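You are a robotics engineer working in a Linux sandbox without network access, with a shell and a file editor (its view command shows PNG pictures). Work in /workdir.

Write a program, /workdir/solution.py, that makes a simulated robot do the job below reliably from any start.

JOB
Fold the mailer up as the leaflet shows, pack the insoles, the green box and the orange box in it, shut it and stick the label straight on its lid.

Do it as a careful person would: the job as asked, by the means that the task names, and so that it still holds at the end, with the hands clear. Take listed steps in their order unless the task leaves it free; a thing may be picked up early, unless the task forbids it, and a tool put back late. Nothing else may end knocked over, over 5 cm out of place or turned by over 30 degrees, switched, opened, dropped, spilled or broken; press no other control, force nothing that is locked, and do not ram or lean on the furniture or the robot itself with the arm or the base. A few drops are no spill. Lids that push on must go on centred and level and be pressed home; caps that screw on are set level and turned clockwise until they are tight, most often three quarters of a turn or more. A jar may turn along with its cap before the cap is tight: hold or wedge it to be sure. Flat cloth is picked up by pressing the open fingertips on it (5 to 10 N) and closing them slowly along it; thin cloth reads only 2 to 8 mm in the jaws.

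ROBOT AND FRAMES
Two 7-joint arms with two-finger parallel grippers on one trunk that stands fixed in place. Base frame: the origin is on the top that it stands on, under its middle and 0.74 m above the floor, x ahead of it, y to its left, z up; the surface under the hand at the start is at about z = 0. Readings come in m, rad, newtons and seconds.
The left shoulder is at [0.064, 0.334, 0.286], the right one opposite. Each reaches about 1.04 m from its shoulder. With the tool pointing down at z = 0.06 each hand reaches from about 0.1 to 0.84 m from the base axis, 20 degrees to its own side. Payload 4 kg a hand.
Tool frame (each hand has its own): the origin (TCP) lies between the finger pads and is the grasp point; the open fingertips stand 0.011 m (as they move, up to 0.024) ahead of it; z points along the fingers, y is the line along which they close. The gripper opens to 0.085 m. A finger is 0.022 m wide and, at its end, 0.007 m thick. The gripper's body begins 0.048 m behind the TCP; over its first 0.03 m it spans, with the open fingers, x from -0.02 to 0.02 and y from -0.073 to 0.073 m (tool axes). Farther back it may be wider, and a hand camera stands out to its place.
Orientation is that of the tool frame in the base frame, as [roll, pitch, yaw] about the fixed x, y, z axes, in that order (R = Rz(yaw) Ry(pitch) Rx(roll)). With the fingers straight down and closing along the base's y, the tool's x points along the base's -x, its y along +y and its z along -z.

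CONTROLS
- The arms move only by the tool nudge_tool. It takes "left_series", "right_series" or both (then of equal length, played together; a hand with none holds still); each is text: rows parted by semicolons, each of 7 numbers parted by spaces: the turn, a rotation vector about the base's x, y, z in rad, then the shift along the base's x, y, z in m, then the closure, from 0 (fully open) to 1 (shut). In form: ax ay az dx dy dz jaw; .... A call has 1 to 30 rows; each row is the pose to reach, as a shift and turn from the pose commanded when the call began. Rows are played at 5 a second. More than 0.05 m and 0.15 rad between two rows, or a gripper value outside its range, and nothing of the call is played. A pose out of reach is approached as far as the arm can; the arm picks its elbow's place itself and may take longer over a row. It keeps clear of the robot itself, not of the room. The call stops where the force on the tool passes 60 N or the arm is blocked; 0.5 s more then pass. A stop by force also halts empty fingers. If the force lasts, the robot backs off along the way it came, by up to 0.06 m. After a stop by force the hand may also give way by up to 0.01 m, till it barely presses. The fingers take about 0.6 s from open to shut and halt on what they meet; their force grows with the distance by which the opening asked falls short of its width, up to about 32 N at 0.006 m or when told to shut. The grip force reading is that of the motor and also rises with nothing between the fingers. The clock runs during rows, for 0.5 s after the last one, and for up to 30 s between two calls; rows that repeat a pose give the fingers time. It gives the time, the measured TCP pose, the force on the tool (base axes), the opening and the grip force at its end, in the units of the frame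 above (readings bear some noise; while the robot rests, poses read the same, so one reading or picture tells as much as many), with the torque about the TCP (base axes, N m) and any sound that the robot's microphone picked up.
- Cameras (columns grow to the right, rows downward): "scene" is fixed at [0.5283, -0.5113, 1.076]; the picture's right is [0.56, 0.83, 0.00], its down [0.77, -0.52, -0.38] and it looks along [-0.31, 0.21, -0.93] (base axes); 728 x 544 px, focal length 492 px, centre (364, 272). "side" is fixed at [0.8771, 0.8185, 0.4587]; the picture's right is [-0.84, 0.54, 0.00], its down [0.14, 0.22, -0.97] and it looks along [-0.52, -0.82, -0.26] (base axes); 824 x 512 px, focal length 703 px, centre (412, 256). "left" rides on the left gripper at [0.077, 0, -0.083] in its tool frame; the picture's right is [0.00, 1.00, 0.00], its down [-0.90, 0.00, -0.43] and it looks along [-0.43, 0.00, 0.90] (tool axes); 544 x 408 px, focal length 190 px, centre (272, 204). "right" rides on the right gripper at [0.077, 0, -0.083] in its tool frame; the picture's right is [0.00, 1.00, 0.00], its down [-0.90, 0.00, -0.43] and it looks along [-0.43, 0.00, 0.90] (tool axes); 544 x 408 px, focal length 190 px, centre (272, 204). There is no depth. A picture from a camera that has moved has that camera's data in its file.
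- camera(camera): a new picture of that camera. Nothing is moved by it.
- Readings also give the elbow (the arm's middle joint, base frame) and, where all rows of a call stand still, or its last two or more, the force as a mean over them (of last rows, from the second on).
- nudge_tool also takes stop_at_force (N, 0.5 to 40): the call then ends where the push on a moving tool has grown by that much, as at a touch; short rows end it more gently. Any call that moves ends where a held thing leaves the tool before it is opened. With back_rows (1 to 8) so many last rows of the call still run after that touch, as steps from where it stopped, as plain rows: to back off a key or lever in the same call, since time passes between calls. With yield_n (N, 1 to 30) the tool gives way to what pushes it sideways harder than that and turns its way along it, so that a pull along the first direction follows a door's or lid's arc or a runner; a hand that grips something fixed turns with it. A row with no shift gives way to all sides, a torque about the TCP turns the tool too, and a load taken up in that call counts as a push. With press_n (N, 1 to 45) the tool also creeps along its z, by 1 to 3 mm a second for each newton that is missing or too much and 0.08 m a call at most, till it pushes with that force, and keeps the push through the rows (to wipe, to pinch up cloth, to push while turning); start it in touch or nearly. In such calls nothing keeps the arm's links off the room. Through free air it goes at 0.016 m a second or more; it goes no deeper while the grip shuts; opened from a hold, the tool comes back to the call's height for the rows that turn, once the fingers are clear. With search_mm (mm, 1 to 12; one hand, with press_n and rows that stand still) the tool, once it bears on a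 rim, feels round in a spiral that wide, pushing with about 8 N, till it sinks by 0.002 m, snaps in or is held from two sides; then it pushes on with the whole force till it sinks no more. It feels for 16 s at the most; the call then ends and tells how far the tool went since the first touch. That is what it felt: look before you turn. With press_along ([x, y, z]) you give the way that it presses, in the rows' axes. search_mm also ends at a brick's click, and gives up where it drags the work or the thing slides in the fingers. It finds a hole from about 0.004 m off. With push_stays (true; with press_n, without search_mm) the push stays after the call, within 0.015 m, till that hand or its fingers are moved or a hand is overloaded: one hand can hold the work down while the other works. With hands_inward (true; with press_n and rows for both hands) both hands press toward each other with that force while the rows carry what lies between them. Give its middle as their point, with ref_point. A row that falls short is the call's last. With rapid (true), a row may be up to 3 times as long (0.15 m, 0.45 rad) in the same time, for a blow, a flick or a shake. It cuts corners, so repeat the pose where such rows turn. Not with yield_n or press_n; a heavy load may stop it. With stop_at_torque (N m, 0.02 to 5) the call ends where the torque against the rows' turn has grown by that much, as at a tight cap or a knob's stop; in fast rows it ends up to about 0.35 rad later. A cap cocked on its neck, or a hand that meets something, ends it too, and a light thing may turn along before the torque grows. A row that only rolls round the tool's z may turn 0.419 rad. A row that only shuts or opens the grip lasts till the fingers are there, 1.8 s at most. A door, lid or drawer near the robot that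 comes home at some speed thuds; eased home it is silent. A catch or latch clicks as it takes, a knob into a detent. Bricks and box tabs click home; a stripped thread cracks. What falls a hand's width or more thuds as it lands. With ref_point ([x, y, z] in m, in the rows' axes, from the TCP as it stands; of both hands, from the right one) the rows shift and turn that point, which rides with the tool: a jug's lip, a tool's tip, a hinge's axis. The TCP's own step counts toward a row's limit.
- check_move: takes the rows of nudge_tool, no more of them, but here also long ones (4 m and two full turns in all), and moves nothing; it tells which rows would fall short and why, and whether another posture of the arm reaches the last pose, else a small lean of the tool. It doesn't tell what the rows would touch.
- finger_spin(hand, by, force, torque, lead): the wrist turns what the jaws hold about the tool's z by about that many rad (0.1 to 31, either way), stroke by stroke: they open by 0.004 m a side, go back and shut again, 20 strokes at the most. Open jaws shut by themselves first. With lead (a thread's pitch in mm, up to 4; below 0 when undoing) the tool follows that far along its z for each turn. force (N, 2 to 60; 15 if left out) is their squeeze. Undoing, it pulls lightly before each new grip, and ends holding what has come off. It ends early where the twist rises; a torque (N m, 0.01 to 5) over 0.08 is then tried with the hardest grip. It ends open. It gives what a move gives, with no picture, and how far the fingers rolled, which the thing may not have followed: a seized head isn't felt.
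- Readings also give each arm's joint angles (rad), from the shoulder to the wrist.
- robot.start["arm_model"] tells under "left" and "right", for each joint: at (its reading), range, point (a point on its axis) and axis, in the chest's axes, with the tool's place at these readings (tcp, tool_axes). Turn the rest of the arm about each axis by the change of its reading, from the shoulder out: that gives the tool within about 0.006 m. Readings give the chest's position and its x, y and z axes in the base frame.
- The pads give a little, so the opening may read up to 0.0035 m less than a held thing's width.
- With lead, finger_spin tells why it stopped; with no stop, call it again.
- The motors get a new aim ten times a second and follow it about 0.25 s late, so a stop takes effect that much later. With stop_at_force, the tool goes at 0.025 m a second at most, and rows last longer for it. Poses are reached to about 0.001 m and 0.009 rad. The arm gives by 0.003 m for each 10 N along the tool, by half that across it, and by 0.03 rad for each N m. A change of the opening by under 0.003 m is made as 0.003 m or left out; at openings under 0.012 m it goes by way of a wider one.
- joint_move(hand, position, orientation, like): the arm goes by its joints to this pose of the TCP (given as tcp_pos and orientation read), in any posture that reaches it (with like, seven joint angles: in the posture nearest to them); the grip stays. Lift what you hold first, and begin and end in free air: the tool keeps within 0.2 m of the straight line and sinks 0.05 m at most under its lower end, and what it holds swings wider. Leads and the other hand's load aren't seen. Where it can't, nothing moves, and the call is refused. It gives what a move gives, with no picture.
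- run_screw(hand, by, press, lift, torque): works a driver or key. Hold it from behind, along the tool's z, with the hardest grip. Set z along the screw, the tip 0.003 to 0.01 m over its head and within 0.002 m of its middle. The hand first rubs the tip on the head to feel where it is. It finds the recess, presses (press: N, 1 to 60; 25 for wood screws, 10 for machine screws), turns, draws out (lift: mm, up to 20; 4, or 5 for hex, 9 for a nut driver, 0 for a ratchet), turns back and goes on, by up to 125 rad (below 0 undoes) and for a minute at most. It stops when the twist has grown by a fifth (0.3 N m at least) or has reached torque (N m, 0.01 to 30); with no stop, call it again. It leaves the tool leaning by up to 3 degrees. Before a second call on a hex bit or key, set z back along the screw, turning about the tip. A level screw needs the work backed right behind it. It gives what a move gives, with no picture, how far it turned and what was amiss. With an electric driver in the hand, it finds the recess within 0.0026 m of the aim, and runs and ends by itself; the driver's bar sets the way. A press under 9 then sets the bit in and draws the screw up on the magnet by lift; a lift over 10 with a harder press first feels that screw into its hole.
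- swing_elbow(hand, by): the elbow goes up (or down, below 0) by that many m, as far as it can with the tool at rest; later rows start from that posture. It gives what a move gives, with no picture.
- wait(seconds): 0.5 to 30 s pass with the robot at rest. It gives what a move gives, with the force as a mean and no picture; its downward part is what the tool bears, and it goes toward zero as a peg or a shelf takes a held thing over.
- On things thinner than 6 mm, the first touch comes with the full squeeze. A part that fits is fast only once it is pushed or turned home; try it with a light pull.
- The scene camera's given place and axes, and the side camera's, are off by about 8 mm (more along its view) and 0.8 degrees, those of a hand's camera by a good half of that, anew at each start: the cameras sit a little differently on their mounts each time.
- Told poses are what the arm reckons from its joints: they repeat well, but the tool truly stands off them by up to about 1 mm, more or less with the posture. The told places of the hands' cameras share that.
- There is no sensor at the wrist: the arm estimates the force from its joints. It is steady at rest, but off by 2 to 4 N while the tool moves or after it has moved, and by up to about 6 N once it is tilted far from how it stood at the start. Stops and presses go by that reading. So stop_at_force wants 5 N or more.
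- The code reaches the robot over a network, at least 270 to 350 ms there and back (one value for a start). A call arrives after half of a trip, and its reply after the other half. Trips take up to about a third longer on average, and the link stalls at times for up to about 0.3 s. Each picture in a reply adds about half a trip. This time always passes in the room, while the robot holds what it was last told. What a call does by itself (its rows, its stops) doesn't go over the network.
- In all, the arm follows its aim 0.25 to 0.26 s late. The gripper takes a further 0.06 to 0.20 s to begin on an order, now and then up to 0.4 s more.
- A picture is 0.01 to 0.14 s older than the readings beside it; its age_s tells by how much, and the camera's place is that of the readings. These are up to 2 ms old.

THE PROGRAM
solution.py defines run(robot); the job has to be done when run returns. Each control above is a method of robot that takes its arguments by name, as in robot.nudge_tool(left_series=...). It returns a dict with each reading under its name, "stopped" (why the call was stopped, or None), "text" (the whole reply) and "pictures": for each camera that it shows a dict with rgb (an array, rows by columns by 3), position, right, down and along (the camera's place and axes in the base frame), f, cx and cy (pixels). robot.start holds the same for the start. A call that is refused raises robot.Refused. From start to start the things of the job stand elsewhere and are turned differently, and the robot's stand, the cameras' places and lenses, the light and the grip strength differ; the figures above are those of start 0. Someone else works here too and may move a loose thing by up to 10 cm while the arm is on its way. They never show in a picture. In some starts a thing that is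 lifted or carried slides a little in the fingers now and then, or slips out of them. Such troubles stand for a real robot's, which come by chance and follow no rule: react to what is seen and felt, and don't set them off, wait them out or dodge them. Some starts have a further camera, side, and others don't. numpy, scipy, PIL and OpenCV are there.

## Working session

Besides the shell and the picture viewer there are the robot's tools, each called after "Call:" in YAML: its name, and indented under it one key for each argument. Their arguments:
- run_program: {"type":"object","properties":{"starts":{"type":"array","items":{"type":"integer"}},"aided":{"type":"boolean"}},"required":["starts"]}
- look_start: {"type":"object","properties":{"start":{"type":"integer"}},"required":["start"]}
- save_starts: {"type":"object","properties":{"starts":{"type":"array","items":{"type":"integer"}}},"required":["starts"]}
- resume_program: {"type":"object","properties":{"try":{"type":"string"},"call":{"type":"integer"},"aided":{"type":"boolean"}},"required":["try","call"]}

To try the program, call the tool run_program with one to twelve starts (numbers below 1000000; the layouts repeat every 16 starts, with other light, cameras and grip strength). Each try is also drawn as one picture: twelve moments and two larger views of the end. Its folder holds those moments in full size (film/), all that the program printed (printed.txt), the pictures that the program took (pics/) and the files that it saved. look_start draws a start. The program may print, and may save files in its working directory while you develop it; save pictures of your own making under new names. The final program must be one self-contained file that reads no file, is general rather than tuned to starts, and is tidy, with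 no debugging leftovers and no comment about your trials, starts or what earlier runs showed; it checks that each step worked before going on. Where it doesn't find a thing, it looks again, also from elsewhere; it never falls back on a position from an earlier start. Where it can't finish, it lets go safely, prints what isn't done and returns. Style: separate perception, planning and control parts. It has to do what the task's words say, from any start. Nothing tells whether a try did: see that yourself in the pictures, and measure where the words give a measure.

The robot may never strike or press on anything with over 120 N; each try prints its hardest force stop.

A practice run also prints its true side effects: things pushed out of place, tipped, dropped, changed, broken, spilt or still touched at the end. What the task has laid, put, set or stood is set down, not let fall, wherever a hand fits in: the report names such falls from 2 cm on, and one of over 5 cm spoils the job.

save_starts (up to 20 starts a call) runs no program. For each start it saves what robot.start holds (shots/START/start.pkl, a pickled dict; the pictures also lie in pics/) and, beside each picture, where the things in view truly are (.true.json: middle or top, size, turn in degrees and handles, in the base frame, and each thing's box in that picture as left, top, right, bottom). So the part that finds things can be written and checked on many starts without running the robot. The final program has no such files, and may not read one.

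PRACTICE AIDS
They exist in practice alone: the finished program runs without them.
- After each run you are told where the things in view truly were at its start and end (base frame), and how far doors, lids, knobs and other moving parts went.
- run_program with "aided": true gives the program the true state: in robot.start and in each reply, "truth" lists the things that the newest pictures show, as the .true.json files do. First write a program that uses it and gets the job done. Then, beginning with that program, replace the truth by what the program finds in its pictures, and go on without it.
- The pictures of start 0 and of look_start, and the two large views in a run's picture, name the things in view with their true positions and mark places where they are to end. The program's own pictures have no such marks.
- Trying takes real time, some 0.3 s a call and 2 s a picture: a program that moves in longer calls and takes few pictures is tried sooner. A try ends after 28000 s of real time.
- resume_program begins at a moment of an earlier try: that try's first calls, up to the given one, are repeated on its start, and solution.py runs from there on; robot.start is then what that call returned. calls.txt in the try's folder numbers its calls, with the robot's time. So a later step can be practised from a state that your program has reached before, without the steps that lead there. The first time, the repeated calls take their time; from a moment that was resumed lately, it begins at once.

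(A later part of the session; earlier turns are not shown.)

```bash
cd /workdir && cat src/s_job.py
```

```text
# ======================================================================================================
# Control: the job
# ======================================================================================================

TRIES = 5

# How the lid may stand if it has not shut: sprung back, with its flap outside the front wall, or still open.
LID_MISHAPS = [{"lid": lid, "tuck": tuck} for lid, tuck in ((76, 100), (50, 64), (55, 20), (15, 82))]


def both(name, angle):
    return {(name, side): angle for side in (1, -1)}


def side_folds(side, *angles):
    return {(name, side): angle for name, angle in zip(("outer", "top", "inner"), angles)}


class Job:
    """Each step begins with the hands free, skips what is done already, and raises Trouble where a check fails."""

    def __init__(self, robot):
        self.set_up(Rig(robot, robot.start, mirrored=False))

    def set_up(self, rig):
        self.rig = rig
        self.room = Room(rig.arms)
        self.eyes = Eyes(rig.pictures_in(rig.robot.start), rig.mirrored)
        self.mailer = self.label = None
        self.folds = {}
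        self.goods = {}
        self.packed = []
        self.label_grip = None
        self.places = {}

    # ---- looking

    def views(self, *hands):
        poses = {hand: self.rig.pose(hand) for hand in HANDS}
        return [self.eyes.view(hand, self.rig.picture(hand), poses) for hand in hands or HANDS]

    def locate(self, *hands):
        self.check({}, hands, otherwise=())

    def check(self, meant, hands=HANDS, otherwise=({},), within=12):
        """Finds the mailer anew, and checks the angles of what has just been folded."""
        place, angles = self.eyes.find_mailer(self.views(*hands), self.mailer, self.folds, [meant, *otherwise])
        if place is None:
            raise Trouble("the mailer is not where it was")
        moved, self.mailer = place.distance(self.mailer), place
        amiss = [name for name in meant if abs(angles[name] - meant[name]) > within]
        self.folds.update(angles if amiss else meant)
        if amiss:
            raise Trouble("; ".join(f"the fold {name} is at {angles[name]:.0f} degrees" for name in amiss))
        if moved > 0.025:
            raise Trouble("the mailer has moved")

    def follow(self, hand):
        """Keeps track of the mailer while the other hand carries something to it."""
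        with contextlib.suppress(Trouble):
            self.locate(hand)

    def lacks(self, name, angle):
        return self.folds.get(name, 0) < angle

    def survey(self):
        """Finds the things and plans where to work. The plans want the goods on the right of the label."""
        first = not self.mailer
        self.search()
        if first and self.goods[GOODS[0]].place.origin[1] > self.label.origin[1]:
            self.set_up(Rig(self.rig.robot, self.rig.reading, mirrored=True))
            self.search()
        self.places = choose_places(self.room, self.peel_plan().held)

    def search(self):
        """Looks for all that is still needed, from one pair of places after another."""
        found = {"mailer": None}
        for stations in survey_stations(self.rig.aim):
            if all([self.take_station(hand, pose) for hand, pose in stations.items()]):
                found = {name: seen or found.get(name) for name, seen in self.look_around(self.views()).items()}
            missing = [name for name, seen in found.items() if not seen]
            if not missing:
                return self.note(found)
        raise Trouble("not found: " + ", ".join(missing))

    def take_station(self, hand, pose):
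        self.rig.repose(hand, pose)
        self.rig.move(hand, [pose])
        return hand in self.eyes.mounts or self.eyes.calibrate(hand, self.rig.picture(hand), self.rig.pose(hand))

    def look_around(self, views):
        """The things by their names, with None for those that the views do not show."""
        if self.folds:
            mailer, _ = self.eyes.find_mailer(views, self.mailer, self.folds, [{}])
        elif mailer := self.eyes.find_blank(views):
            self.room.bench_front = np.inf if mailer.faces_robot() else find_bench_front(views, mailer)
            if mailer.faces_robot() and (leaflet := self.eyes.find_leaflet(views, mailer)):
                self.room.things["leaflet"] = Easel(leaflet)
        return {"mailer": mailer, "label": self.label if self.label_grip else self.eyes.find_label(views),
                **{goods.name: self.eyes.find_goods(views, goods) for goods in GOODS if goods not in self.packed}}

    def note(self, found):
        self.mailer, self.label = found["mailer"], found["label"]
        self.goods = {goods: found[goods.name] for goods in GOODS if goods.name in found}
        self.room.things["feeder"] = feeder_block(self.label)
        for goods, seen in self.goods.items():
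            self.room.things.setdefault(goods.name, board_block(goods, seen.place))

    # ---- moves in the mailer's frame

    def travel(self, *ways, place=None):
        self.rig.travel(**{way.hand: (place or self.mailer).carry(way.poses) for way in ways})

    def stroke(self, *ways, place=None):
        for way in ways:
            self.rig.move(way.hand, (place or self.mailer).carry(way.poses))

    def repose(self, way, swivel=0, place=None, over=0):
        self.rig.repose(way.hand, (place or self.mailer).carry(way.poses)[0].shifted(over * Z), swivel)

    def rise(self, height, *hands):
        goals = {hand: [self.rig.aim[hand].at_height(height)] for hand in hands if self.rig.aim[hand].tip[2] < height}
        self.rig.travel(**goals)

    def aside(self, side, place):
        return self.room.best_plan(plans_aside(side), place).waits

    def step_aside(self, side):
        way = self.aside(side, self.mailer)
        self.travel(way)
        if self.rig.twisted(way.hand):
            self.repose(way)

    def hold(self, way, force, slant=-0.5):
        """Presses with a fingertip; the arm's own give makes the force."""
        pose = self.mailer.carry(way.poses)[0]
        touch = pose.shifted((abs(pose.axes[2, 0]) * PAD[0] + 0.001) * Z)
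        press, sink = slant * pose.axes[:, 2] * [1, 1, 0] - Z, force / 3300
        self.rig.move(way.hand, [0.2, touch.shifted(0.012 * Z), 0.04, touch, touch.shifted(sink * press)])
        felt = self.rig.force(way.hand)[2]
        if felt < force - 4:
            self.rig.move(way.hand, [touch.shifted(sink * min(force / max(felt, 1), 2) * press)], 0.04)
        if self.rig.force(way.hand)[2] < force / 2:
            raise Trouble("the finger found nothing to press on")

    def unhold(self, way):
        aim = self.rig.aim[way.hand]
        self.rig.move(way.hand, [aim.shifted(0.025 * Z + 0.011 * aim.axes[:, 2] * [1, 1, 0])], 0.06)
        self.rig.settle(way.hand)

    def crease(self, plan, seconds):
        """Bends a panel and keeps it so while the crease sets."""
        self.stroke(plan.bend)
        self.rig.wait(seconds)
        self.stroke(plan.relax)

    def pinch(self, way, thickness):
        self.stroke(way)
        if abs(self.rig.read(way.hand, "width") - thickness) > 0.6 * thickness:
            raise Trouble("the fingers missed the card")

    def slide(self, hand, goal, lift=0, share=1):
        """Slides the mailer, which a hand holds, to a goal or a share of the way there."""
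        grip = self.mailer.own_pose(self.rig.aim[hand])
        route = self.room.route(plan_slide(Way(hand, [grip]), self.folds), self.mailer, goal)
        route = route[:int(share * len(route))]
        self.rig.move(hand, [place.carry([grip.shifted(lift * Z)])[0] for place in route] + route[-1].carry([grip]))
        self.mailer = route[-1]
        if self.rig.read(hand, "width") < 0.4 * CARD:
            raise Trouble("the mailer slipped from the fingers")

    def carry(self, hand, stage, lift=0):
        if self.places[stage].distance(self.mailer) > 0.008:
            self.slide(hand, self.places[stage], lift)

    # ---- the walls

    def lift_edge(self, plan):
        for _ in range(TRIES):
            self.travel(plan.worker_comes, plan.holder_comes)
            self.locate()
            self.hold(plan.hold, 32)
            self.locate(plan.lift.hand)
            self.stroke(plan.lift)
            pushed = self.rig.force(plan.lift.hand)
            self.stroke(plan.leave)
            if (pushed - self.rig.force(plan.lift.hand)) @ self.mailer.axes @ plan.radial > 3.5:
                return
            self.unhold(plan.hold)
        raise Trouble("the card's edge did not come up")

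    def fold_front(self):
        plan = self.room.best_plan(plans_front(self.mailer), self.mailer)
        if self.mailer.faces_robot():
            self.repose(plan.worker_comes, over=0.15)
        if self.lacks("front", 15):
            self.lift_edge(plan)
            self.folds["front"] = 23
        else:
            self.travel(plan.worker_comes, plan.holder_comes)
            self.hold(plan.hold, 32)
        self.crease(plan, 6)
        self.unhold(plan.hold)
        self.folds.update(both("front ear", -11))
        self.rise(0.1, *HANDS)
        self.check({"front": 84})

    def bring(self, stage):
        """Slides the mailer by its front wall to its place for a stage, unless it lies there."""
        goal = self.places[stage]
        if goal.distance(self.mailer) > 0.011:
            plan, rightmost = plan_drag(-X), goal.moved(min(0, goal.to_own(self.mailer.origin)[0] + 0.06), 0, 0)
            self.rise(0.1, *HANDS)
            self.travel(self.aside(-1, rightmost), place=rightmost)
            self.travel(plan.comes)
            self.locate()
            self.pinch(plan.grip, CARD)
            self.carry(plan.grip.hand, stage)
            self.stroke(plan.release)
            self.locate()

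    def turn_round(self, goal):
        """Slides a mailer that faces far away from a goal round to it; the wrist needs two grips for half a turn."""
        for camera, least, share in ((X, 115, 0.45), (-X, 55, 1)):
            if abs(wrap(goal.yaw - self.mailer.yaw)) > rad(least):
                plan = plan_drag(camera)
                self.rise(0.18, *HANDS)
                self.repose(self.aside(-1, goal), place=goal, over=0.05)
                self.repose(plan.comes, plan.swivel, over=0.07)
                self.travel(plan.comes)
                self.locate()
                self.pinch(plan.grip, CARD)
                self.stroke(plan.straighten)
                self.slide("left", goal, share=share)
                self.stroke(plan.release)
                self.locate()

    def fold_back(self):
        self.turn_round(self.places["back"])
        self.bring("back")
        lift, plan = plan_tuck_lift(), plan_back()
        self.repose(lift.ready, lift.swivel)
        if self.lacks("tuck", 15):
            self.lift_edge(lift)
            self.folds["tuck"] = 23
            self.unhold(lift.hold)
        self.travel(plan.holder_comes, plan.worker_comes)
        self.check({"tuck": 23}, otherwise=())
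        self.hold(plan.hold, 34)
        self.crease(plan, 6)
        self.unhold(plan.hold)
        self.folds.update({"front": 80, "lid": 3, **both("back ear", -15)})
        self.rise(0.09, "right")
        self.step_aside(1)
        self.check({"back": 86})

    def fold_side(self, side):
        if self.lacks(("inner", side), 15):
            self.bring(("lift", side))
            lift = plan_side_lift(side)
            self.lift_edge(lift)
            self.folds["inner", side] = 23
            self.unhold(lift.hold)
        clamp, roll = plan_clamp(side), plan_roll(side)
        self.clamp(clamp, roll.looks)
        self.present(side, ("roll", side))
        if self.lacks(("outer", side), 80):
            if not self.lacks(("outer", side), 35):
                self.stroke(roll.unroll)
                self.folds.update(side_folds(side, 20, 15, 35))
            self.fold_ears(side, roll)
            self.roll_wall(side, roll)
        if side < 0:
            lid = plan_open_lid()
            self.travel(lid.comes)
            self.crease(lid, 1)
        self.step_aside(side)
        self.carry(clamp.grip.hand, ("lift", -1) if side > 0 else "pack", 0.004)
        self.stroke(clamp.release)
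        self.step_aside(-side)
        self.check({} if side > 0 else {"lid": -24}, otherwise=())

    def clamp(self, plan, other_way):
        self.rise(0.1, *HANDS)
        for side, hand in HAND_AT.items():
            if self.rig.read(hand, "joint angles")[5] < 0:
                self.step_aside(side)
        self.travel(plan.comes, other_way)
        for hand in HANDS:
            self.rig.raise_elbow(hand)
        self.locate()
        self.pinch(plan.grip, CARD)
        self.folds["front"] = 90

    def present(self, side, stage):
        """Slides the clamped mailer to its place for a stage, and looks at the side that is to be worked on."""
        if self.places[stage].distance(self.mailer) > 0.05:
            self.step_aside(side)
        self.carry(HAND_AT[-side], stage, 0.004)
        self.travel(plan_roll(side).looks)
        self.locate(HAND_AT[side])

    def fold_ears(self, side, roll):
        for name, end, seconds in (("back ear", 1, 7), ("front ear", -1, 3)):
            if self.lacks((name, side), 85):
                ear, elsewhere = plan_ear(side, end), (name, side) in self.places
                if elsewhere:
                    self.present(side, (name, side))
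                self.travel(ear.comes)
                self.crease(ear, seconds)
                self.folds[name, side] = 84
                if elsewhere:
                    self.travel(roll.looks)
                    self.present(side, ("roll", side))
        self.travel(roll.looks)
        self.check({("back ear", side): 92, ("front ear", side): 92}, [HAND_AT[side]])
        if side > 0:
            self.travel(roll.goes_behind)
            self.stroke(roll.right_back)

    def roll_wall(self, side, roll):
        hand, clicks = HAND_AT[side], self.rig.clicks
        sprung = [side_folds(side, 51, 50, 45), side_folds(side, 51, 32, 68)]
        self.travel(roll.comes)
        self.folds.update(sprung[0])
        self.stroke(roll.raise_wall, roll.curl, roll.pinch)
        if self.rig.read(hand, "width") < 0.0115:
            self.stroke(roll.rock_in)
        if self.rig.clicks == clicks:
            self.stroke(roll.rock_out, roll.rock_in)
        self.stroke(roll.release)
        self.travel(roll.looks)
        self.check({**side_folds(side, 90, 86, 93), "back": 89}, [hand], sprung, within=20)

    # ---- the goods

    def lies_in_mailer(self, goods):
        return self.eyes.lies_in_mailer(self.views("right"), goods, CARD + GOODS_HEIGHT * len(self.packed), self.mailer)

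    def pack(self, goods):
        self.step_aside(1)
        self.set_down(goods, self.pick_up(goods))
        if not self.lies_in_mailer(goods):
            self.stroke(sweep_rim(self.mailer.own_pose(self.rig.aim["right"]).axes))
            if not self.lies_in_mailer(goods):
                raise Trouble("it does not lie in the mailer")
        self.packed.append(goods)

    def transfer(self, goods):
        neighbours = [goods_block(other, self.goods[other]) for other in GOODS[GOODS.index(goods) + 1:]]
        return plan_transfer(self.rig.arms["right"], goods, self.goods[goods], self.mailer,
                             [mailer_block(self.mailer), *neighbours])

    def come_over(self, goods):
        """Brings the open hand down over one of the goods, following it if it is moved."""
        rig, near = self.rig, False
        for _ in range(2 * TRIES):
            was, take = self.goods[goods], self.transfer(goods).take
            over = ajar(take).shifted(0.025 * Z) if near else take.opened(FULL_GAP).at_height(0.09)
            height = max(0.09, rig.aim["right"].tip[2])
            rig.travel(right=[rig.aim["right"].at_height(height), over.at_height(0.09), over])
            seen = self.eyes.find_goods(self.views("right"), goods, was.top - GOODS_HEIGHT, was.place)
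            if seen:
                self.goods[goods] = seen
            elif not near:
                break
            moved = seen.place.distance(was.place, np.pi) if seen else np.inf
            if near and moved < 0.008:
                return
            near = moved < 0.02
        raise Trouble("it is not where it was")

    def pick_up(self, goods):
        """Returns the pose, in the mailer's frame, in which the held thing would stand on its floor."""
        rig = self.rig
        rig.travel(right=[Pose(self.mailer.to_base(mm(-200, -30, 120)), rig.aim["right"].axes, FULL_GAP)])
        self.come_over(goods)
        plan = self.transfer(goods)
        take = plan.take
        rig.travel(right=[ajar(take).shifted(0.024 * Z)])
        rig.lower("right", ajar(take))
        if rig.aim["right"].tip[2] > take.tip[2] + 0.005:
            raise Trouble("there was no room for the fingers")
        rig.move("right", [take.opened(take.gap + 0.003), take.squeezing()], 0.06)
        width = self.held_width()
        if plan.by_an_end:
            rig.move("right", [rig.aim["right"].shifted(0.035 * plan.away)], 0.04)
            raise Trouble("it first had to be drawn clear of its neighbour")
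        rig.move("right", [take.opened(width).squeezing().at_height(0.1)], 0.12)
        self.held_width()
        return plan.put

    def held_width(self):
        width = float(self.rig.read("right", "width"))
        if width < 0.012:
            raise Trouble("it is not between the fingers")
        return width

    def set_down(self, goods, grip):
        rig, put = self.rig, grip.opened(self.held_width()).squeezing()
        self.travel(Way("right", [put.at_height(0.1).shifted(mm(-200, -15, 0))]))
        self.held_width()
        self.follow("left")
        self.travel(Way("right", [put.at_height(0.1)]))
        self.stroke(Way("right", [put.at_height(0.085)]))
        low = self.mailer.carry([put.shifted((0.035 if self.packed else 0.029) * Z)])[0]
        rig.lower("right", low)
        loose = Pose.from_tcp(rig.aim["right"].tcp, low.axes, grip.gap + goods.play)
        clear = loose.shifted(0.02 * Z).opened(min(loose.gap + 0.008, FULL_GAP))
        rig.move("right", [loose, loose, loose, 0.04, clear, 0.2, clear.at_height(0.11)])

    # ---- the lid

    def fold_flaps(self, side):
        """Folds a wing in, and before the first wing the tuck flap."""
        wall, wing = plan_wall_grip(-side), plan_wing(side)
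        self.step_aside(side)
        self.travel(wall.comes)
        self.locate()
        self.pinch(wall.grip, 0.010)
        self.carry(wall.grip.hand, ("wing", side))
        if self.lacks("tuck", 65):
            self.fold_tuck()
        self.travel(wing.comes)
        self.check({"lid": -10, "tuck": 82})
        self.crease(wing, 3)
        self.step_aside(side)
        self.check({("wing", side): 91, "lid": -13})
        self.carry(wall.grip.hand, ("wing", 1) if side < 0 else "shut")
        self.stroke(wall.release)

    def fold_tuck(self):
        plan = plan_tuck(self.folds["lid"], self.folds["tuck"])
        self.travel(plan.comes)
        self.rig.raise_elbow("right")
        self.locate()
        self.pinch(plan.grip, CARD)
        self.crease(plan, 4)
        self.stroke(plan.release)
        self.folds["wing", -1] = -10

    def refold_tuck(self):
        plan = plan_steady()
        self.step_aside(-1)
        self.travel(plan.comes)
        self.locate()
        self.hold(plan.hold, 25, slant=0.5)
        self.fold_tuck()
        self.rise(0.1, "left")
        self.step_aside(-1)
        self.check({"lid": 10, "tuck": 82}, within=25)

    def shut(self):
        if self.lacks("tuck", 45):
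            self.refold_tuck()
        plan = plan_shut(self.folds["lid"], self.folds["tuck"])
        if self.lacks("lid", 85):
            self.close_lid(plan)
        self.travel(plan.looks)
        self.check({"lid": 89}, ["right"], LID_MISHAPS, within=7)

    def close_lid(self, plan):
        self.travel(plan.holder_comes, plan.worker_comes)
        self.repose(plan.ready, 0.3)
        self.locate()
        self.hold(plan.hold, 25, slant=0.5)
        self.locate()
        if self.lacks("lid", 62) or self.lacks("tuck", 80):
            self.stroke(plan.catch, plan.guide)
            if self.rig.read("left", "width") > 0.045:
                self.rig.let_go()
                return
        else:
            self.stroke(plan.descend)
        self.crease(plan, 8)
        self.rig.move("right", [self.rig.aim["right"].shifted(0.03 * Z)], 0.04)

    # ---- the label

    def peel_plan(self):
        return self.room.best_plan(plans_peel(self.label), self.label, but=["feeder"])

    def peel_label(self):
        plan = self.peel_plan()
        self.rig.travel(left=[self.rig.aim["left"].at_height(0.2).shifted(0.1 * Y)])
        self.repose(plan.ready, place=self.label)
        label = self.eyes.find_label(self.views("left"), self.label)
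        if not label:
            raise Trouble("the label is not where it was")
        self.label = label
        if label.faces_robot():
            self.repose(plan.comes, place=label, over=0.05)
        self.travel(plan.comes, place=label)
        label = self.eyes.find_label(self.views("left"), label)
        if not label or label.distance(self.label, np.pi) > 0.007:
            raise Trouble("the label has moved")
        self.stroke(plan.grip, plan.peel, place=self.label)
        self.label_grip = plan.held
        if label.faces_robot():
            self.travel(plan.leaves, place=label)

    def stick_label(self):
        if not self.label_grip:
            self.peel_label()
        plan = plan_stick(self.label_grip)
        self.travel(plan.other_looks)
        self.follow("right")
        self.travel(plan.comes, plan.other_looks)
        if self.label.faces_robot():
            self.rig.raise_elbow("left")
        self.label_grip = self.eyes.find_held_label(self.views("right"), self.rig.pose("left"), self.label_grip)
        if not self.label_grip:
            raise Trouble("the label is not between the fingers")
        plan = plan_stick(self.label_grip)
        self.stroke(plan.lay, plan.pin, plan.release, plan.dab)
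        self.travel(plan.inspect)
        label = self.eyes.find_stuck_label(self.views("right"), self.mailer)
        if not label or norm(label.origin - self.mailer.origin) > 0.015:
            print("The label does not lie on the middle of the lid.")
        elif abs(wrap(label.yaw - self.mailer.yaw, np.pi)) > rad(5):
            print("The label does not lie straight.")

    # ---- the whole

    def steps(self):
        return [("fold the front wall up", self.fold_front),
                ("fold the back wall up", self.fold_back),
                *[(f"fold the {which} side in", partial(self.fold_side, side)) for which, side in (("first", 1), ("second", -1))],
                *[(f"pack the {goods.name}", partial(self.pack, goods)) for goods in GOODS],
                *[(f"fold the {which} wing in", partial(self.fold_flaps, side)) for which, side in (("first", -1), ("second", 1))],
                ("shut the lid", self.shut),
                ("stick the label on", self.stick_label),
                ("make sure that the lid stays shut", self.shut)]

    def attempt(self, name, step):
        """Tries a step; after a failure the hands let go, and all is looked at anew."""
        for count in range(TRIES):
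            try:
                if count or not self.mailer:
                    self.survey()
                step()
                return True
            except (Trouble, self.rig.robot.Refused) as trouble:
                print(f"While trying to {name}: {trouble}")
                self.rig.let_go()
        return False


def run(robot):
    job = Job(robot)
    steps = job.steps()
    while steps and job.attempt(*steps[0]):
        steps.pop(0)
    print("Not done: " + "; ".join(name for name, _ in steps) if steps else "All steps are done.")
```

```bash
cd /workdir && cat src/p_rig.py src/k_kin.py
```

```text
# ======================================================================================================
# Control: the arms
# ======================================================================================================

MAX_ROWS = 30


def mirror_image(picture):
    rgb = np.asarray(picture["rgb"])
    camera = {name: vec(1, -1, 1) * picture[name] for name in ("position", "right", "down", "along")}
    return {**picture, **camera, "right": -camera["right"], "rgb": rgb[:, ::-1].copy(), "cx": rgb.shape[1] - picture["cx"]}


class Rig:
    """Moves the two hands from pose to pose and keeps the newest readings.
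    A mirrored rig swaps left and right in all that it takes and gives, so that the same plans serve
    when the things stand the other way round."""

    def __init__(self, robot, reading, mirrored):
        self.robot, self.reading, self.mirrored = robot, reading, mirrored
        self.real = {hand: OTHER[hand] if mirrored else hand for hand in HANDS}
        self.signs = vec(1, -1 if mirrored else 1, 1)
        chest = vec(*robot.start["chest position"])
        self.arms = {hand: Arm(robot.start["arm_model"][hand], chest) for hand in HANDS}
        self.aim = {hand: self.pose(hand) for hand in HANDS}
        self.clicks = 0

    def read(self, hand, name):
        return np.array(self.reading[f"{self.real[hand]}_{name}"], float)

    def force(self, hand):
        return self.read(hand, "force") * self.signs

    def pose(self, hand):
        axes = Rotation.from_euler("xyz", self.read(hand, "orientation")).as_matrix()
        gap = min(float(self.read(hand, "width")), FULL_GAP)
        return Pose.from_tcp(self.read(hand, "tcp_pos"), axes, gap).reflected(self.signs)

    def posture(self, hand, pose, swivel):
        return self.arms[self.real[hand]].posture(pose.reflected(self.signs), swivel)

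    def settle(self, hand):
        """Takes the measured pose for the commanded one: right after a stop, and for a hand in free air."""
        now = self.pose(hand)
        self.aim[hand] = Pose.from_tcp(now.tcp, now.axes, self.aim[hand].gap)

    def pictures_in(self, reply):
        pictures = {hand: reply["pictures"][real] for hand, real in self.real.items() if real in reply["pictures"]}
        return {hand: mirror_image(picture) if self.mirrored else picture for hand, picture in pictures.items()}

    def picture(self, hand):
        return self.pictures_in(self.robot.camera(camera=self.real[hand]))[hand]

    def wait(self, seconds):
        self.reading = self.robot.wait(seconds=seconds)

    def row(self, hand, pose):
        aim, pose = self.aim[hand].reflected(self.signs), pose.reflected(self.signs)
        closure = np.clip(1 - pose.gap / FULL_GAP, 0, 1)
        return " ".join(f"{v:.5f}" for v in (*turn_between(aim.axes, pose.axes), *(pose.tcp - aim.tcp), closure))

    def play(self, rows, **options):
        """Plays lists of poses, one pose a row, and returns why the robot stopped, or None.
        Card that brushes off the fingers stops both hands as if it had been held; they then go on."""
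        while any(rows.values()):
            count = min(MAX_ROWS, max(map(len, rows.values())))
            part = {hand: (poses + poses[-1:] * count)[:count] for hand, poses in rows.items() if poses}
            series = {f"{self.real[hand]}_series": "; ".join(self.row(hand, pose) for pose in poses)
                      for hand, poses in part.items()}
            self.reading = self.robot.nudge_tool(**series, **options)
            self.aim.update({hand: poses[-1] for hand, poses in part.items()})
            self.clicks += "click" in self.reading["text"]
            stopped = self.reading["stopped"]
            if stopped:
                meant = dict(self.aim)
                for hand in HANDS:
                    self.settle(hand)
                brushed = re.search(r"row (\d+).*left the tool", stopped)
                if not brushed:
                    return stopped
                rows = {hand: rows_along(self.aim[hand], rows.get(hand, [])[int(brushed[1]) - 1:] or [meant[hand]],
                                         TOP_SPEED) for hand in HANDS}
            elif "short by" in self.reading["text"]:
                for hand in part:
                    self.settle(hand)
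                return "a pose is out of reach"
            else:
                rows = {hand: poses[count:] for hand, poses in rows.items()}
        return None

    def move(self, hand, poses, speed=0.1):
        """Moves a hand straight from pose to pose."""
        stopped = self.play({hand: rows_along(self.aim[hand], poses, speed)})
        if stopped:
            raise Trouble(stopped)

    def travel(self, **goals):
        """Moves one hand or both through free air."""
        stopped = self.play({hand: [row for start, end in zip([self.aim[hand], *poses], poses)
                                    for row in self.arms[hand].free_way(start, end)]
                             for hand, poses in goals.items()})
        for hand in goals:
            self.settle(hand)
        if stopped:
            raise Trouble(stopped)

    def lower(self, hand, pose):
        """Moves a load toward a pose until it touches down."""
        self.play({hand: rows_along(self.aim[hand], [pose], 0.025)}, stop_at_force=6)
        self.settle(hand)

    def twisted(self, hand):
        return np.abs(self.read(hand, "joint angles") - self.posture(hand, self.aim[hand], 0)).max() > 0.6

    def repose(self, hand, pose, swivel=0):
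        """Goes to a pose by the joints, which also puts the arm into its plain posture; failing that, straight."""
        real = pose.reflected(self.signs)
        try:
            self.reading = self.robot.joint_move(
                hand=self.real[hand], position=real.tcp.tolist(), like=self.posture(hand, pose, swivel).tolist(),
                orientation=Rotation.from_matrix(real.axes).as_euler("xyz").tolist())
        except self.robot.Refused:
            self.travel(**{hand: [Pose.from_tcp(pose.tcp, pose.axes, self.aim[hand].gap)]})
        self.settle(hand)
        if self.reading["stopped"]:
            raise Trouble(self.reading["stopped"])

    def let_go(self):
        """Sets down any load, opens the fingers a little, and draws each hand back and up as far as it goes."""
        for hand in sorted(HANDS, key=lambda hand: self.force(hand)[2] + self.read(hand, "finger_force")):
            self.settle(hand)
            if self.read(hand, "width") > self.aim[hand].gap + 0.03 and self.read(hand, "finger_force") > 10:
                self.lower(hand, self.aim[hand].at_height(0))
            now = self.pose(hand)
            loose = Pose.from_tcp(now.tcp, now.axes, min(now.gap + 0.015, FULL_GAP))
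            clear = loose.backed(0.09 * (loose.tip[2] < 0.25))
            for poses in ([loose] * 3, [clear], [0.2, clear.at_height(0.28)]):
                with contextlib.suppress(self.robot.Refused):
                    self.play({hand: rows_along(self.aim[hand], poses, 0.08)})

    def raise_elbow(self, hand):
        self.reading = self.robot.swing_elbow(hand=self.real[hand], by=0.3)
        self.settle(hand)


# ======================================================================================================
# Planning: the arms and the room
# ======================================================================================================

ROW_TIME = 0.2
ROW_TURN = 0.145
TOP_SPEED = 0.245
WRIST_RANGE = (0.25, 0.71)  # from the shoulder

# A hand and the poses that it goes through; a number among them sets the speed from there on.
Way = namedtuple("Way", "hand poses")


def rows_along(start, poses, speed):
    """One pose a row, from a start through the given poses."""
    rows = []
    for goal in poses:
        if not isinstance(goal, Pose):
            speed = goal
            continue
        length = max(norm(goal.tcp - start.tcp), norm(goal.tip - start.tip))
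        count = max(length / (speed * ROW_TIME), norm(turn_between(start.axes, goal.axes)) / ROW_TURN)
        count = max(1, int(np.ceil(count - 1e-6)))
        rows += [start.toward(goal, (k + 1) / count) for k in range(count)]
        start = goal
    return rows


class Arm:
    """The kinematics of one arm, from the model that the robot gives."""

    def __init__(self, model, chest):
        frame, shift, points, axes = np.eye(3), chest, [], []
        for point, axis, angle in zip(np.array(model["point"]), unit(np.array(model["axis"])), model["at"]):
            points.append(frame @ point + shift)
            axes.append(frame @ axis)
            frame = frame @ turn(axis, -angle)
            shift = points[-1] - frame @ point
        # With all joints at zero, as reckoned above, the arm points straight up.
        heights = [point[2] for point in (*points[1::2], frame @ model["tcp"] + shift)]
        self.shoulder = vec(*points[0][:2], heights[0])
        self.upper, self.lower, self.hand = np.diff(heights)
        self.signs = np.sign(np.sum(axes, axis=1))
        self.tool = frame @ np.transpose(model["tool_axes"])

    def reach(self, pose):
        """From the shoulder to the wrist."""
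        return pose.tcp - self.hand * pose.axes[:, 2] - self.shoulder

    def posture(self, pose, swivel):
        """The joint angles for a pose, with the elbow swung from its highest place forward by an angle."""
        reach = self.reach(pose)
        line, length = unit(reach), norm(reach)
        along = (self.upper ** 2 - self.lower ** 2 + length ** 2) / (2 * length)
        across = max((turn(line, angle) @ unit(Z - line * line[2]) for angle in (swivel, -swivel)), key=X.dot)
        elbow = along * line + np.sqrt(max(self.upper ** 2 - along ** 2, 0)) * across
        frame, angles = np.eye(3), []
        for link in (elbow, reach - elbow, pose.axes[:, 2]):
            x, y, z = frame.T @ link
            angles += [np.arctan2(y, x), np.arctan2(np.hypot(x, y), z)]
            frame = frame @ turn(Z, angles[-2]) @ turn(Y, angles[-1])
        if abs(angles[2]) > 2.4:  # the upper arm leans away from the wrist
            angles[:3] = wrap(angles[0] + np.pi), -angles[1], wrap(angles[2] + np.pi)
        rest = frame.T @ pose.axes @ self.tool.T
        return vec(*angles, np.arctan2(rest[1, 0], rest[0, 0])) * self.signs

    def roll(self, pose):
        """How far the camera is turned from facing away from the shoulder; the wrist cannot pass half a turn."""
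        reach, camera = self.reach(pose), upright(pose.axes)[:, 0]
        return wrap(np.arctan2(camera[1], camera[0]) - np.arctan2(reach[1], reach[0]))

    def free_way(self, start, end):
        """Rows through free air that roll the wrist the possible way round and keep it off the shoulder."""
        middle = start.toward(end, 0.5)
        if abs(wrap(self.roll(middle) - (self.roll(start) + self.roll(end)) / 2)) > np.pi / 2:
            middle = Pose(middle.tip, middle.axes @ turn(Z, np.pi), middle.gap)
        rows = rows_along(start, [middle, end], 0.85 * TOP_SPEED)
        for k, pose in enumerate(rows[:-1]):
            reach = self.reach(pose)
            outward = reach * [1, 1, 0]
            needed = np.sqrt(max((WRIST_RANGE[0] + 0.01) ** 2 - reach[2] ** 2, 0.18 ** 2))
            rows[k] = pose.shifted(unit(outward) * max(0, needed - norm(outward)))
        return rows_along(start, rows, TOP_SPEED)


def past_faces(outside):
    """The distances of some points from a solid, given how far they lie outside each of its faces."""
    return norm(np.maximum(outside, 0)) + np.minimum(outside.max(axis=-1), 0)


class Block(namedtuple("Block", "place half height rounding")):
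    """Something that stands on the bench: an upright box, grown all round by its rounding."""

    def distance(self, points):
        return past_faces(np.abs(self.place.to_own(points)) - [*self.half, self.height]) - self.rounding


class Easel(namedtuple("Easel", "place")):
    """The leaflet on its stand, with all that is behind it."""

    def distance(self, points):
        (x, y, z), (width, run, height) = self.place.to_own(points).T, LEAFLET
        before = (z * run - y * height) / np.hypot(run, height)
        return past_faces(np.column_stack([abs(x) - width / 2, before, z - height])) - 0.003


def feeder_block(label):
    return Block(label.moved(0, 0.0375, 0), mm(60, 70.5), FEEDER_HEIGHT - 0.002, 0.002)


def mailer_block(mailer):
    return Block(mailer, mm(95, 53), RIM, 0)


def goods_block(goods, seen):
    return Block(seen.place, (goods.length / 2, goods.width / 2), seen.top, 0)


def board_block(goods, place):
    """The part of the board around one of the goods."""
    return Block(place, (0.09, goods.width / 2 + 0.03), BOARD + GOODS_HEIGHT, 0)


def spaced(course, step):
    """Stops (x, y, yaw) along a course, such that the mailer's rim goes about a step from one to the next."""
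    gone = np.cumsum([0, *norm(np.diff(course, axis=0) * [1, 1, 0.22])])
    marks = np.linspace(0, gone[-1], int(gone[-1] / step) + 2)
    return np.column_stack([np.interp(marks, gone, values) for values in course.T])


class Room:
    """Rates plans by the arms' reach and by how clear the hands and the card keep of what stands about."""

    MARGIN = 0.012
    ARM_TO_TRUNK = 0.07

    def __init__(self, arms):
        self.arms = arms
        trunk = Place(0, 0, 0)
        self.robot = [Block(Place(*arm.shoulder[:2], 0), (0, 0), arm.shoulder[2], 0.046) for arm in arms.values()]
        self.robot += [Block(trunk, (0, 0), 1, 0.02), Block(trunk, (0.03, 0), 0.07, 0.04)]
        self.things = {}
        self.bench_front = np.inf

    def sweep(self, plan):
        """What a plan takes up, in its own frame: balls, each hand's wrist places, and the points pressed on.
        Card that only slides flat on the bench passes under the robot's feet."""
        poses = {hand: [pose for way in vars(plan).values() if isinstance(way, Way) and way.hand == hand
                        for pose in way.poses if isinstance(pose, Pose)] for hand in HANDS}
        balls = [hand_balls(pose) for hand in HANDS for pose in poses[hand]]
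        count, radius = (16, 0.002) if hasattr(plan, "slides") else (4, -self.MARGIN / 2)
        for folds in getattr(plan, "shapes", []):
            for corners in panel_corners(folds).values():
                rim = np.linspace(corners, np.roll(corners, 1, axis=0), count, endpoint=False).reshape(-1, 3)
                balls.append(np.column_stack([rim, np.full(len(rim), radius)]))
        balls = np.vstack(balls)
        balls = balls[np.unique(np.round(balls / 0.006), axis=0, return_index=True)[1]]
        wrists = {arm: np.reshape([arm.reach(pose) + arm.shoulder for pose in poses[hand]], (-1, 3))
                  for hand, arm in self.arms.items()}
        bearing = np.array([mm(0, -15, 0), *getattr(plan, "bearing", [])])
        raised = balls[:, 2] > (CARD if hasattr(plan, "slides") else -np.inf)
        return balls, raised, wrists, bearing, hasattr(plan, "swivel")

    def lack(self, sweep, place, but=()):
        """By how much, in all, a plan at a place falls short of reach, of clearance and of bench to bear on."""
        balls, raised, wrists, bearing, swivelled = sweep
        centres, radii = place.to_base(balls[:, :3]), balls[:, 3]
        spare = [block.distance(centres[raised]) - radii[raised] for block in self.robot]
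        spare += [block.distance(centres) - radii for name, block in self.things.items() if name not in but]
        for arm, points in wrists.items():
            reach = place.to_base(points) - arm.shoulder
            spare += [norm(reach) - WRIST_RANGE[0] + self.MARGIN / 2, WRIST_RANGE[1] - norm(reach)]
            if not swivelled:
                share = np.clip(-(reach[:, :2] @ arm.shoulder[:2]) / norm(reach[:, :2]) ** 2, 0, 1)
                spare.append(norm(arm.shoulder[:2] + share[:, None] * reach[:, :2]) - self.ARM_TO_TRUNK)
        spare.append(self.bench_front + self.MARGIN / 2 - place.to_base(bearing)[:, 0])
        return norm([self.MARGIN - values.min(initial=self.MARGIN) for values in spare])

    def fits(self, plans, place):
        return all(self.lack(self.sweep(plan), place) < self.MARGIN for plan in plans)

    def best_plan(self, plans, place, but=()):
        """The first of some plans that fits at a place, else the one that fits best."""
        return min(plans, key=lambda plan: self.lack(self.sweep(plan), place, but))

    def best_place(self, plans, handy, widely=False):
        """Where the mailer should lie for some plans: as near to a handy place as there is room."""
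        sweeps = [self.sweep(plan) for plan in plans]

        def cost(place):
            return 1000 * sum(self.lack(sweep, place) ** 2 for sweep in sweeps) + place.distance(handy)

        best = [handy]
        for step, count in ((0.03, 6 if widely else 3), (0.012, 2), (0.004, 2)):
            moves = step * np.array(list(itertools.product(range(-count, count + 1), repeat=3))) * [1, 1, 4]
            best = sorted((place.moved(*move) for place in best for move in moves), key=cost)[:5 if widely else 1]
        return best[0]

    def route(self, plan, start, goal):
        """The places through which the mailer slides to a goal: straight there if there is room,
        else by the freest way, turning one way round or the other."""
        sweep, short = self.sweep(plan), wrap(goal.yaw - start.yaw)
        courses = [np.array([(*start.origin[:2], start.yaw), (*goal.origin[:2], start.yaw + angle)])
                   for angle in (short, short - np.copysign(2 * np.pi, short)) if abs(angle) < 4]
        lacks = [max(self.lack(sweep, Place(*stop)), self.MARGIN / 2) for stop in spaced(courses[0], 0.004)]
        if max(lacks) < min(max(lacks[0], lacks[-1]) + 0.002, self.MARGIN):
            return [Place(*stop) for stop in spaced(courses[0], 0.018)]
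        _, course = min((self.eased(sweep, course, 0.012, 11) for course in courses), key=lambda option: option[0])
        _, course = self.eased(sweep, course, 0.004, 4)
        return [Place(*stop) for stop in spaced(course, 0.009)]

    def eased(self, sweep, course, step, count):
        """The cost and the stops of the freest course whose stops lie within so many steps of a given one's."""
        shifts = step * np.array(list(itertools.product(*[range(-count, count + 1)] * 2, [0])))
        swerves = norm(shifts[:, None] - shifts)
        swerves = np.where(swerves < 1.5 * step, swerves ** 2, np.inf)
        middle = len(shifts) // 2
        costs, courses = np.where(shifts.any(axis=1), np.inf, 0), [[course[0]]] * len(shifts)
        for stop in np.pad(spaced(course, step), ((3, 3), (0, 0)), mode="edge"):
            totals = costs + swerves
            courses = [courses[k] + [stop + shift] for k, shift in zip(totals.argmin(axis=1), shifts)]
            costs = totals.min(axis=1) + [step * (self.lack(sweep, Place(*each[-1])) / self.MARGIN) ** 6 for each in courses]
        return costs[middle], np.array(courses[middle])
```

View /workdir/runs/086_start840008/film.png

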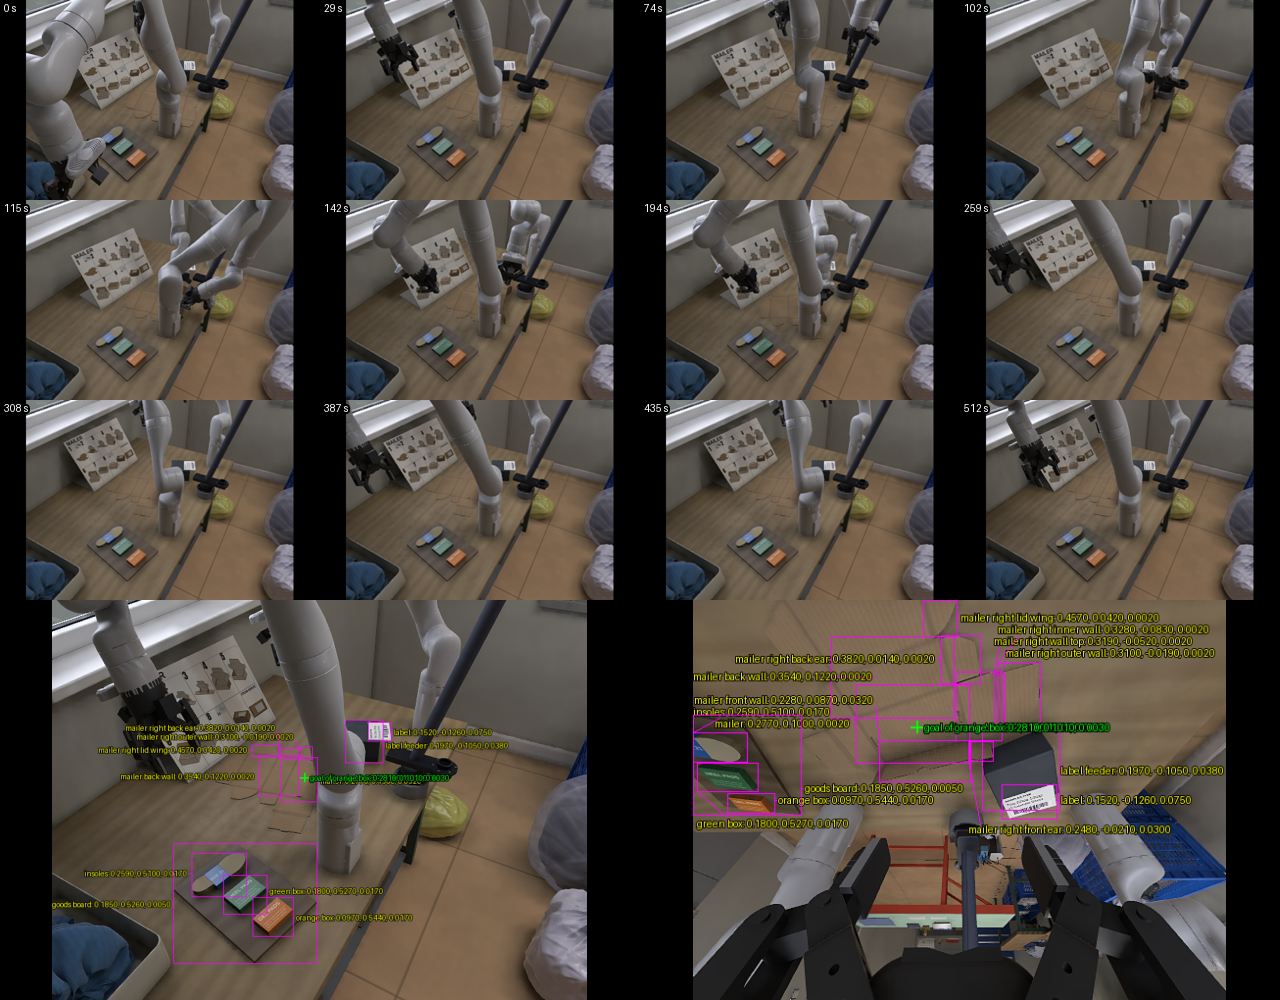

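```bash
cd /workdir && python3 dev/lg.py 086_840008 30-54 | cut -c1-260; ls runs | grep 104; python3 dev/lg.py 078_104 30-54 | cut -c1-260
```

```text
## 086_start840008
30 rise M=104,165,2,-75,0 F=90 Ef+=-28 Ef-=-28 lw=0.0 rw=0.0
33 rise l=-3,2,-1
34 turn_round l=1,-1,-2
36 comes rw=40.0
39 grip F=83 rw=2.9
40 straighten F=90
41 slide M=130,183,2,-58,0
42 attempt lw=14.7
45 attempt rw=17.9
50 take_station l=-0,3,-3
51 take_station M=277,100,2,-75,0 F=87
077_start104
078_start104
079_start104
080_start104
081_start104
## 078_start104
30 rise M=105,166,2,-75,0 F=88 Ef+=-20 Ef-=-21 lw=0.0 rw=0.0
36 comes rw=39.9
39 grip F=83 rw=2.7
40 slide M=133,155,2,17,0
41 release rw=39.9
50 grip r=1,-1,3 rw=2.7
51 slide M=253,195,5,92,2 r=9,4,1 rw=6.1
52 release M=254,195,2,91,0 r=-1,-0,-0 rw=39.9
```

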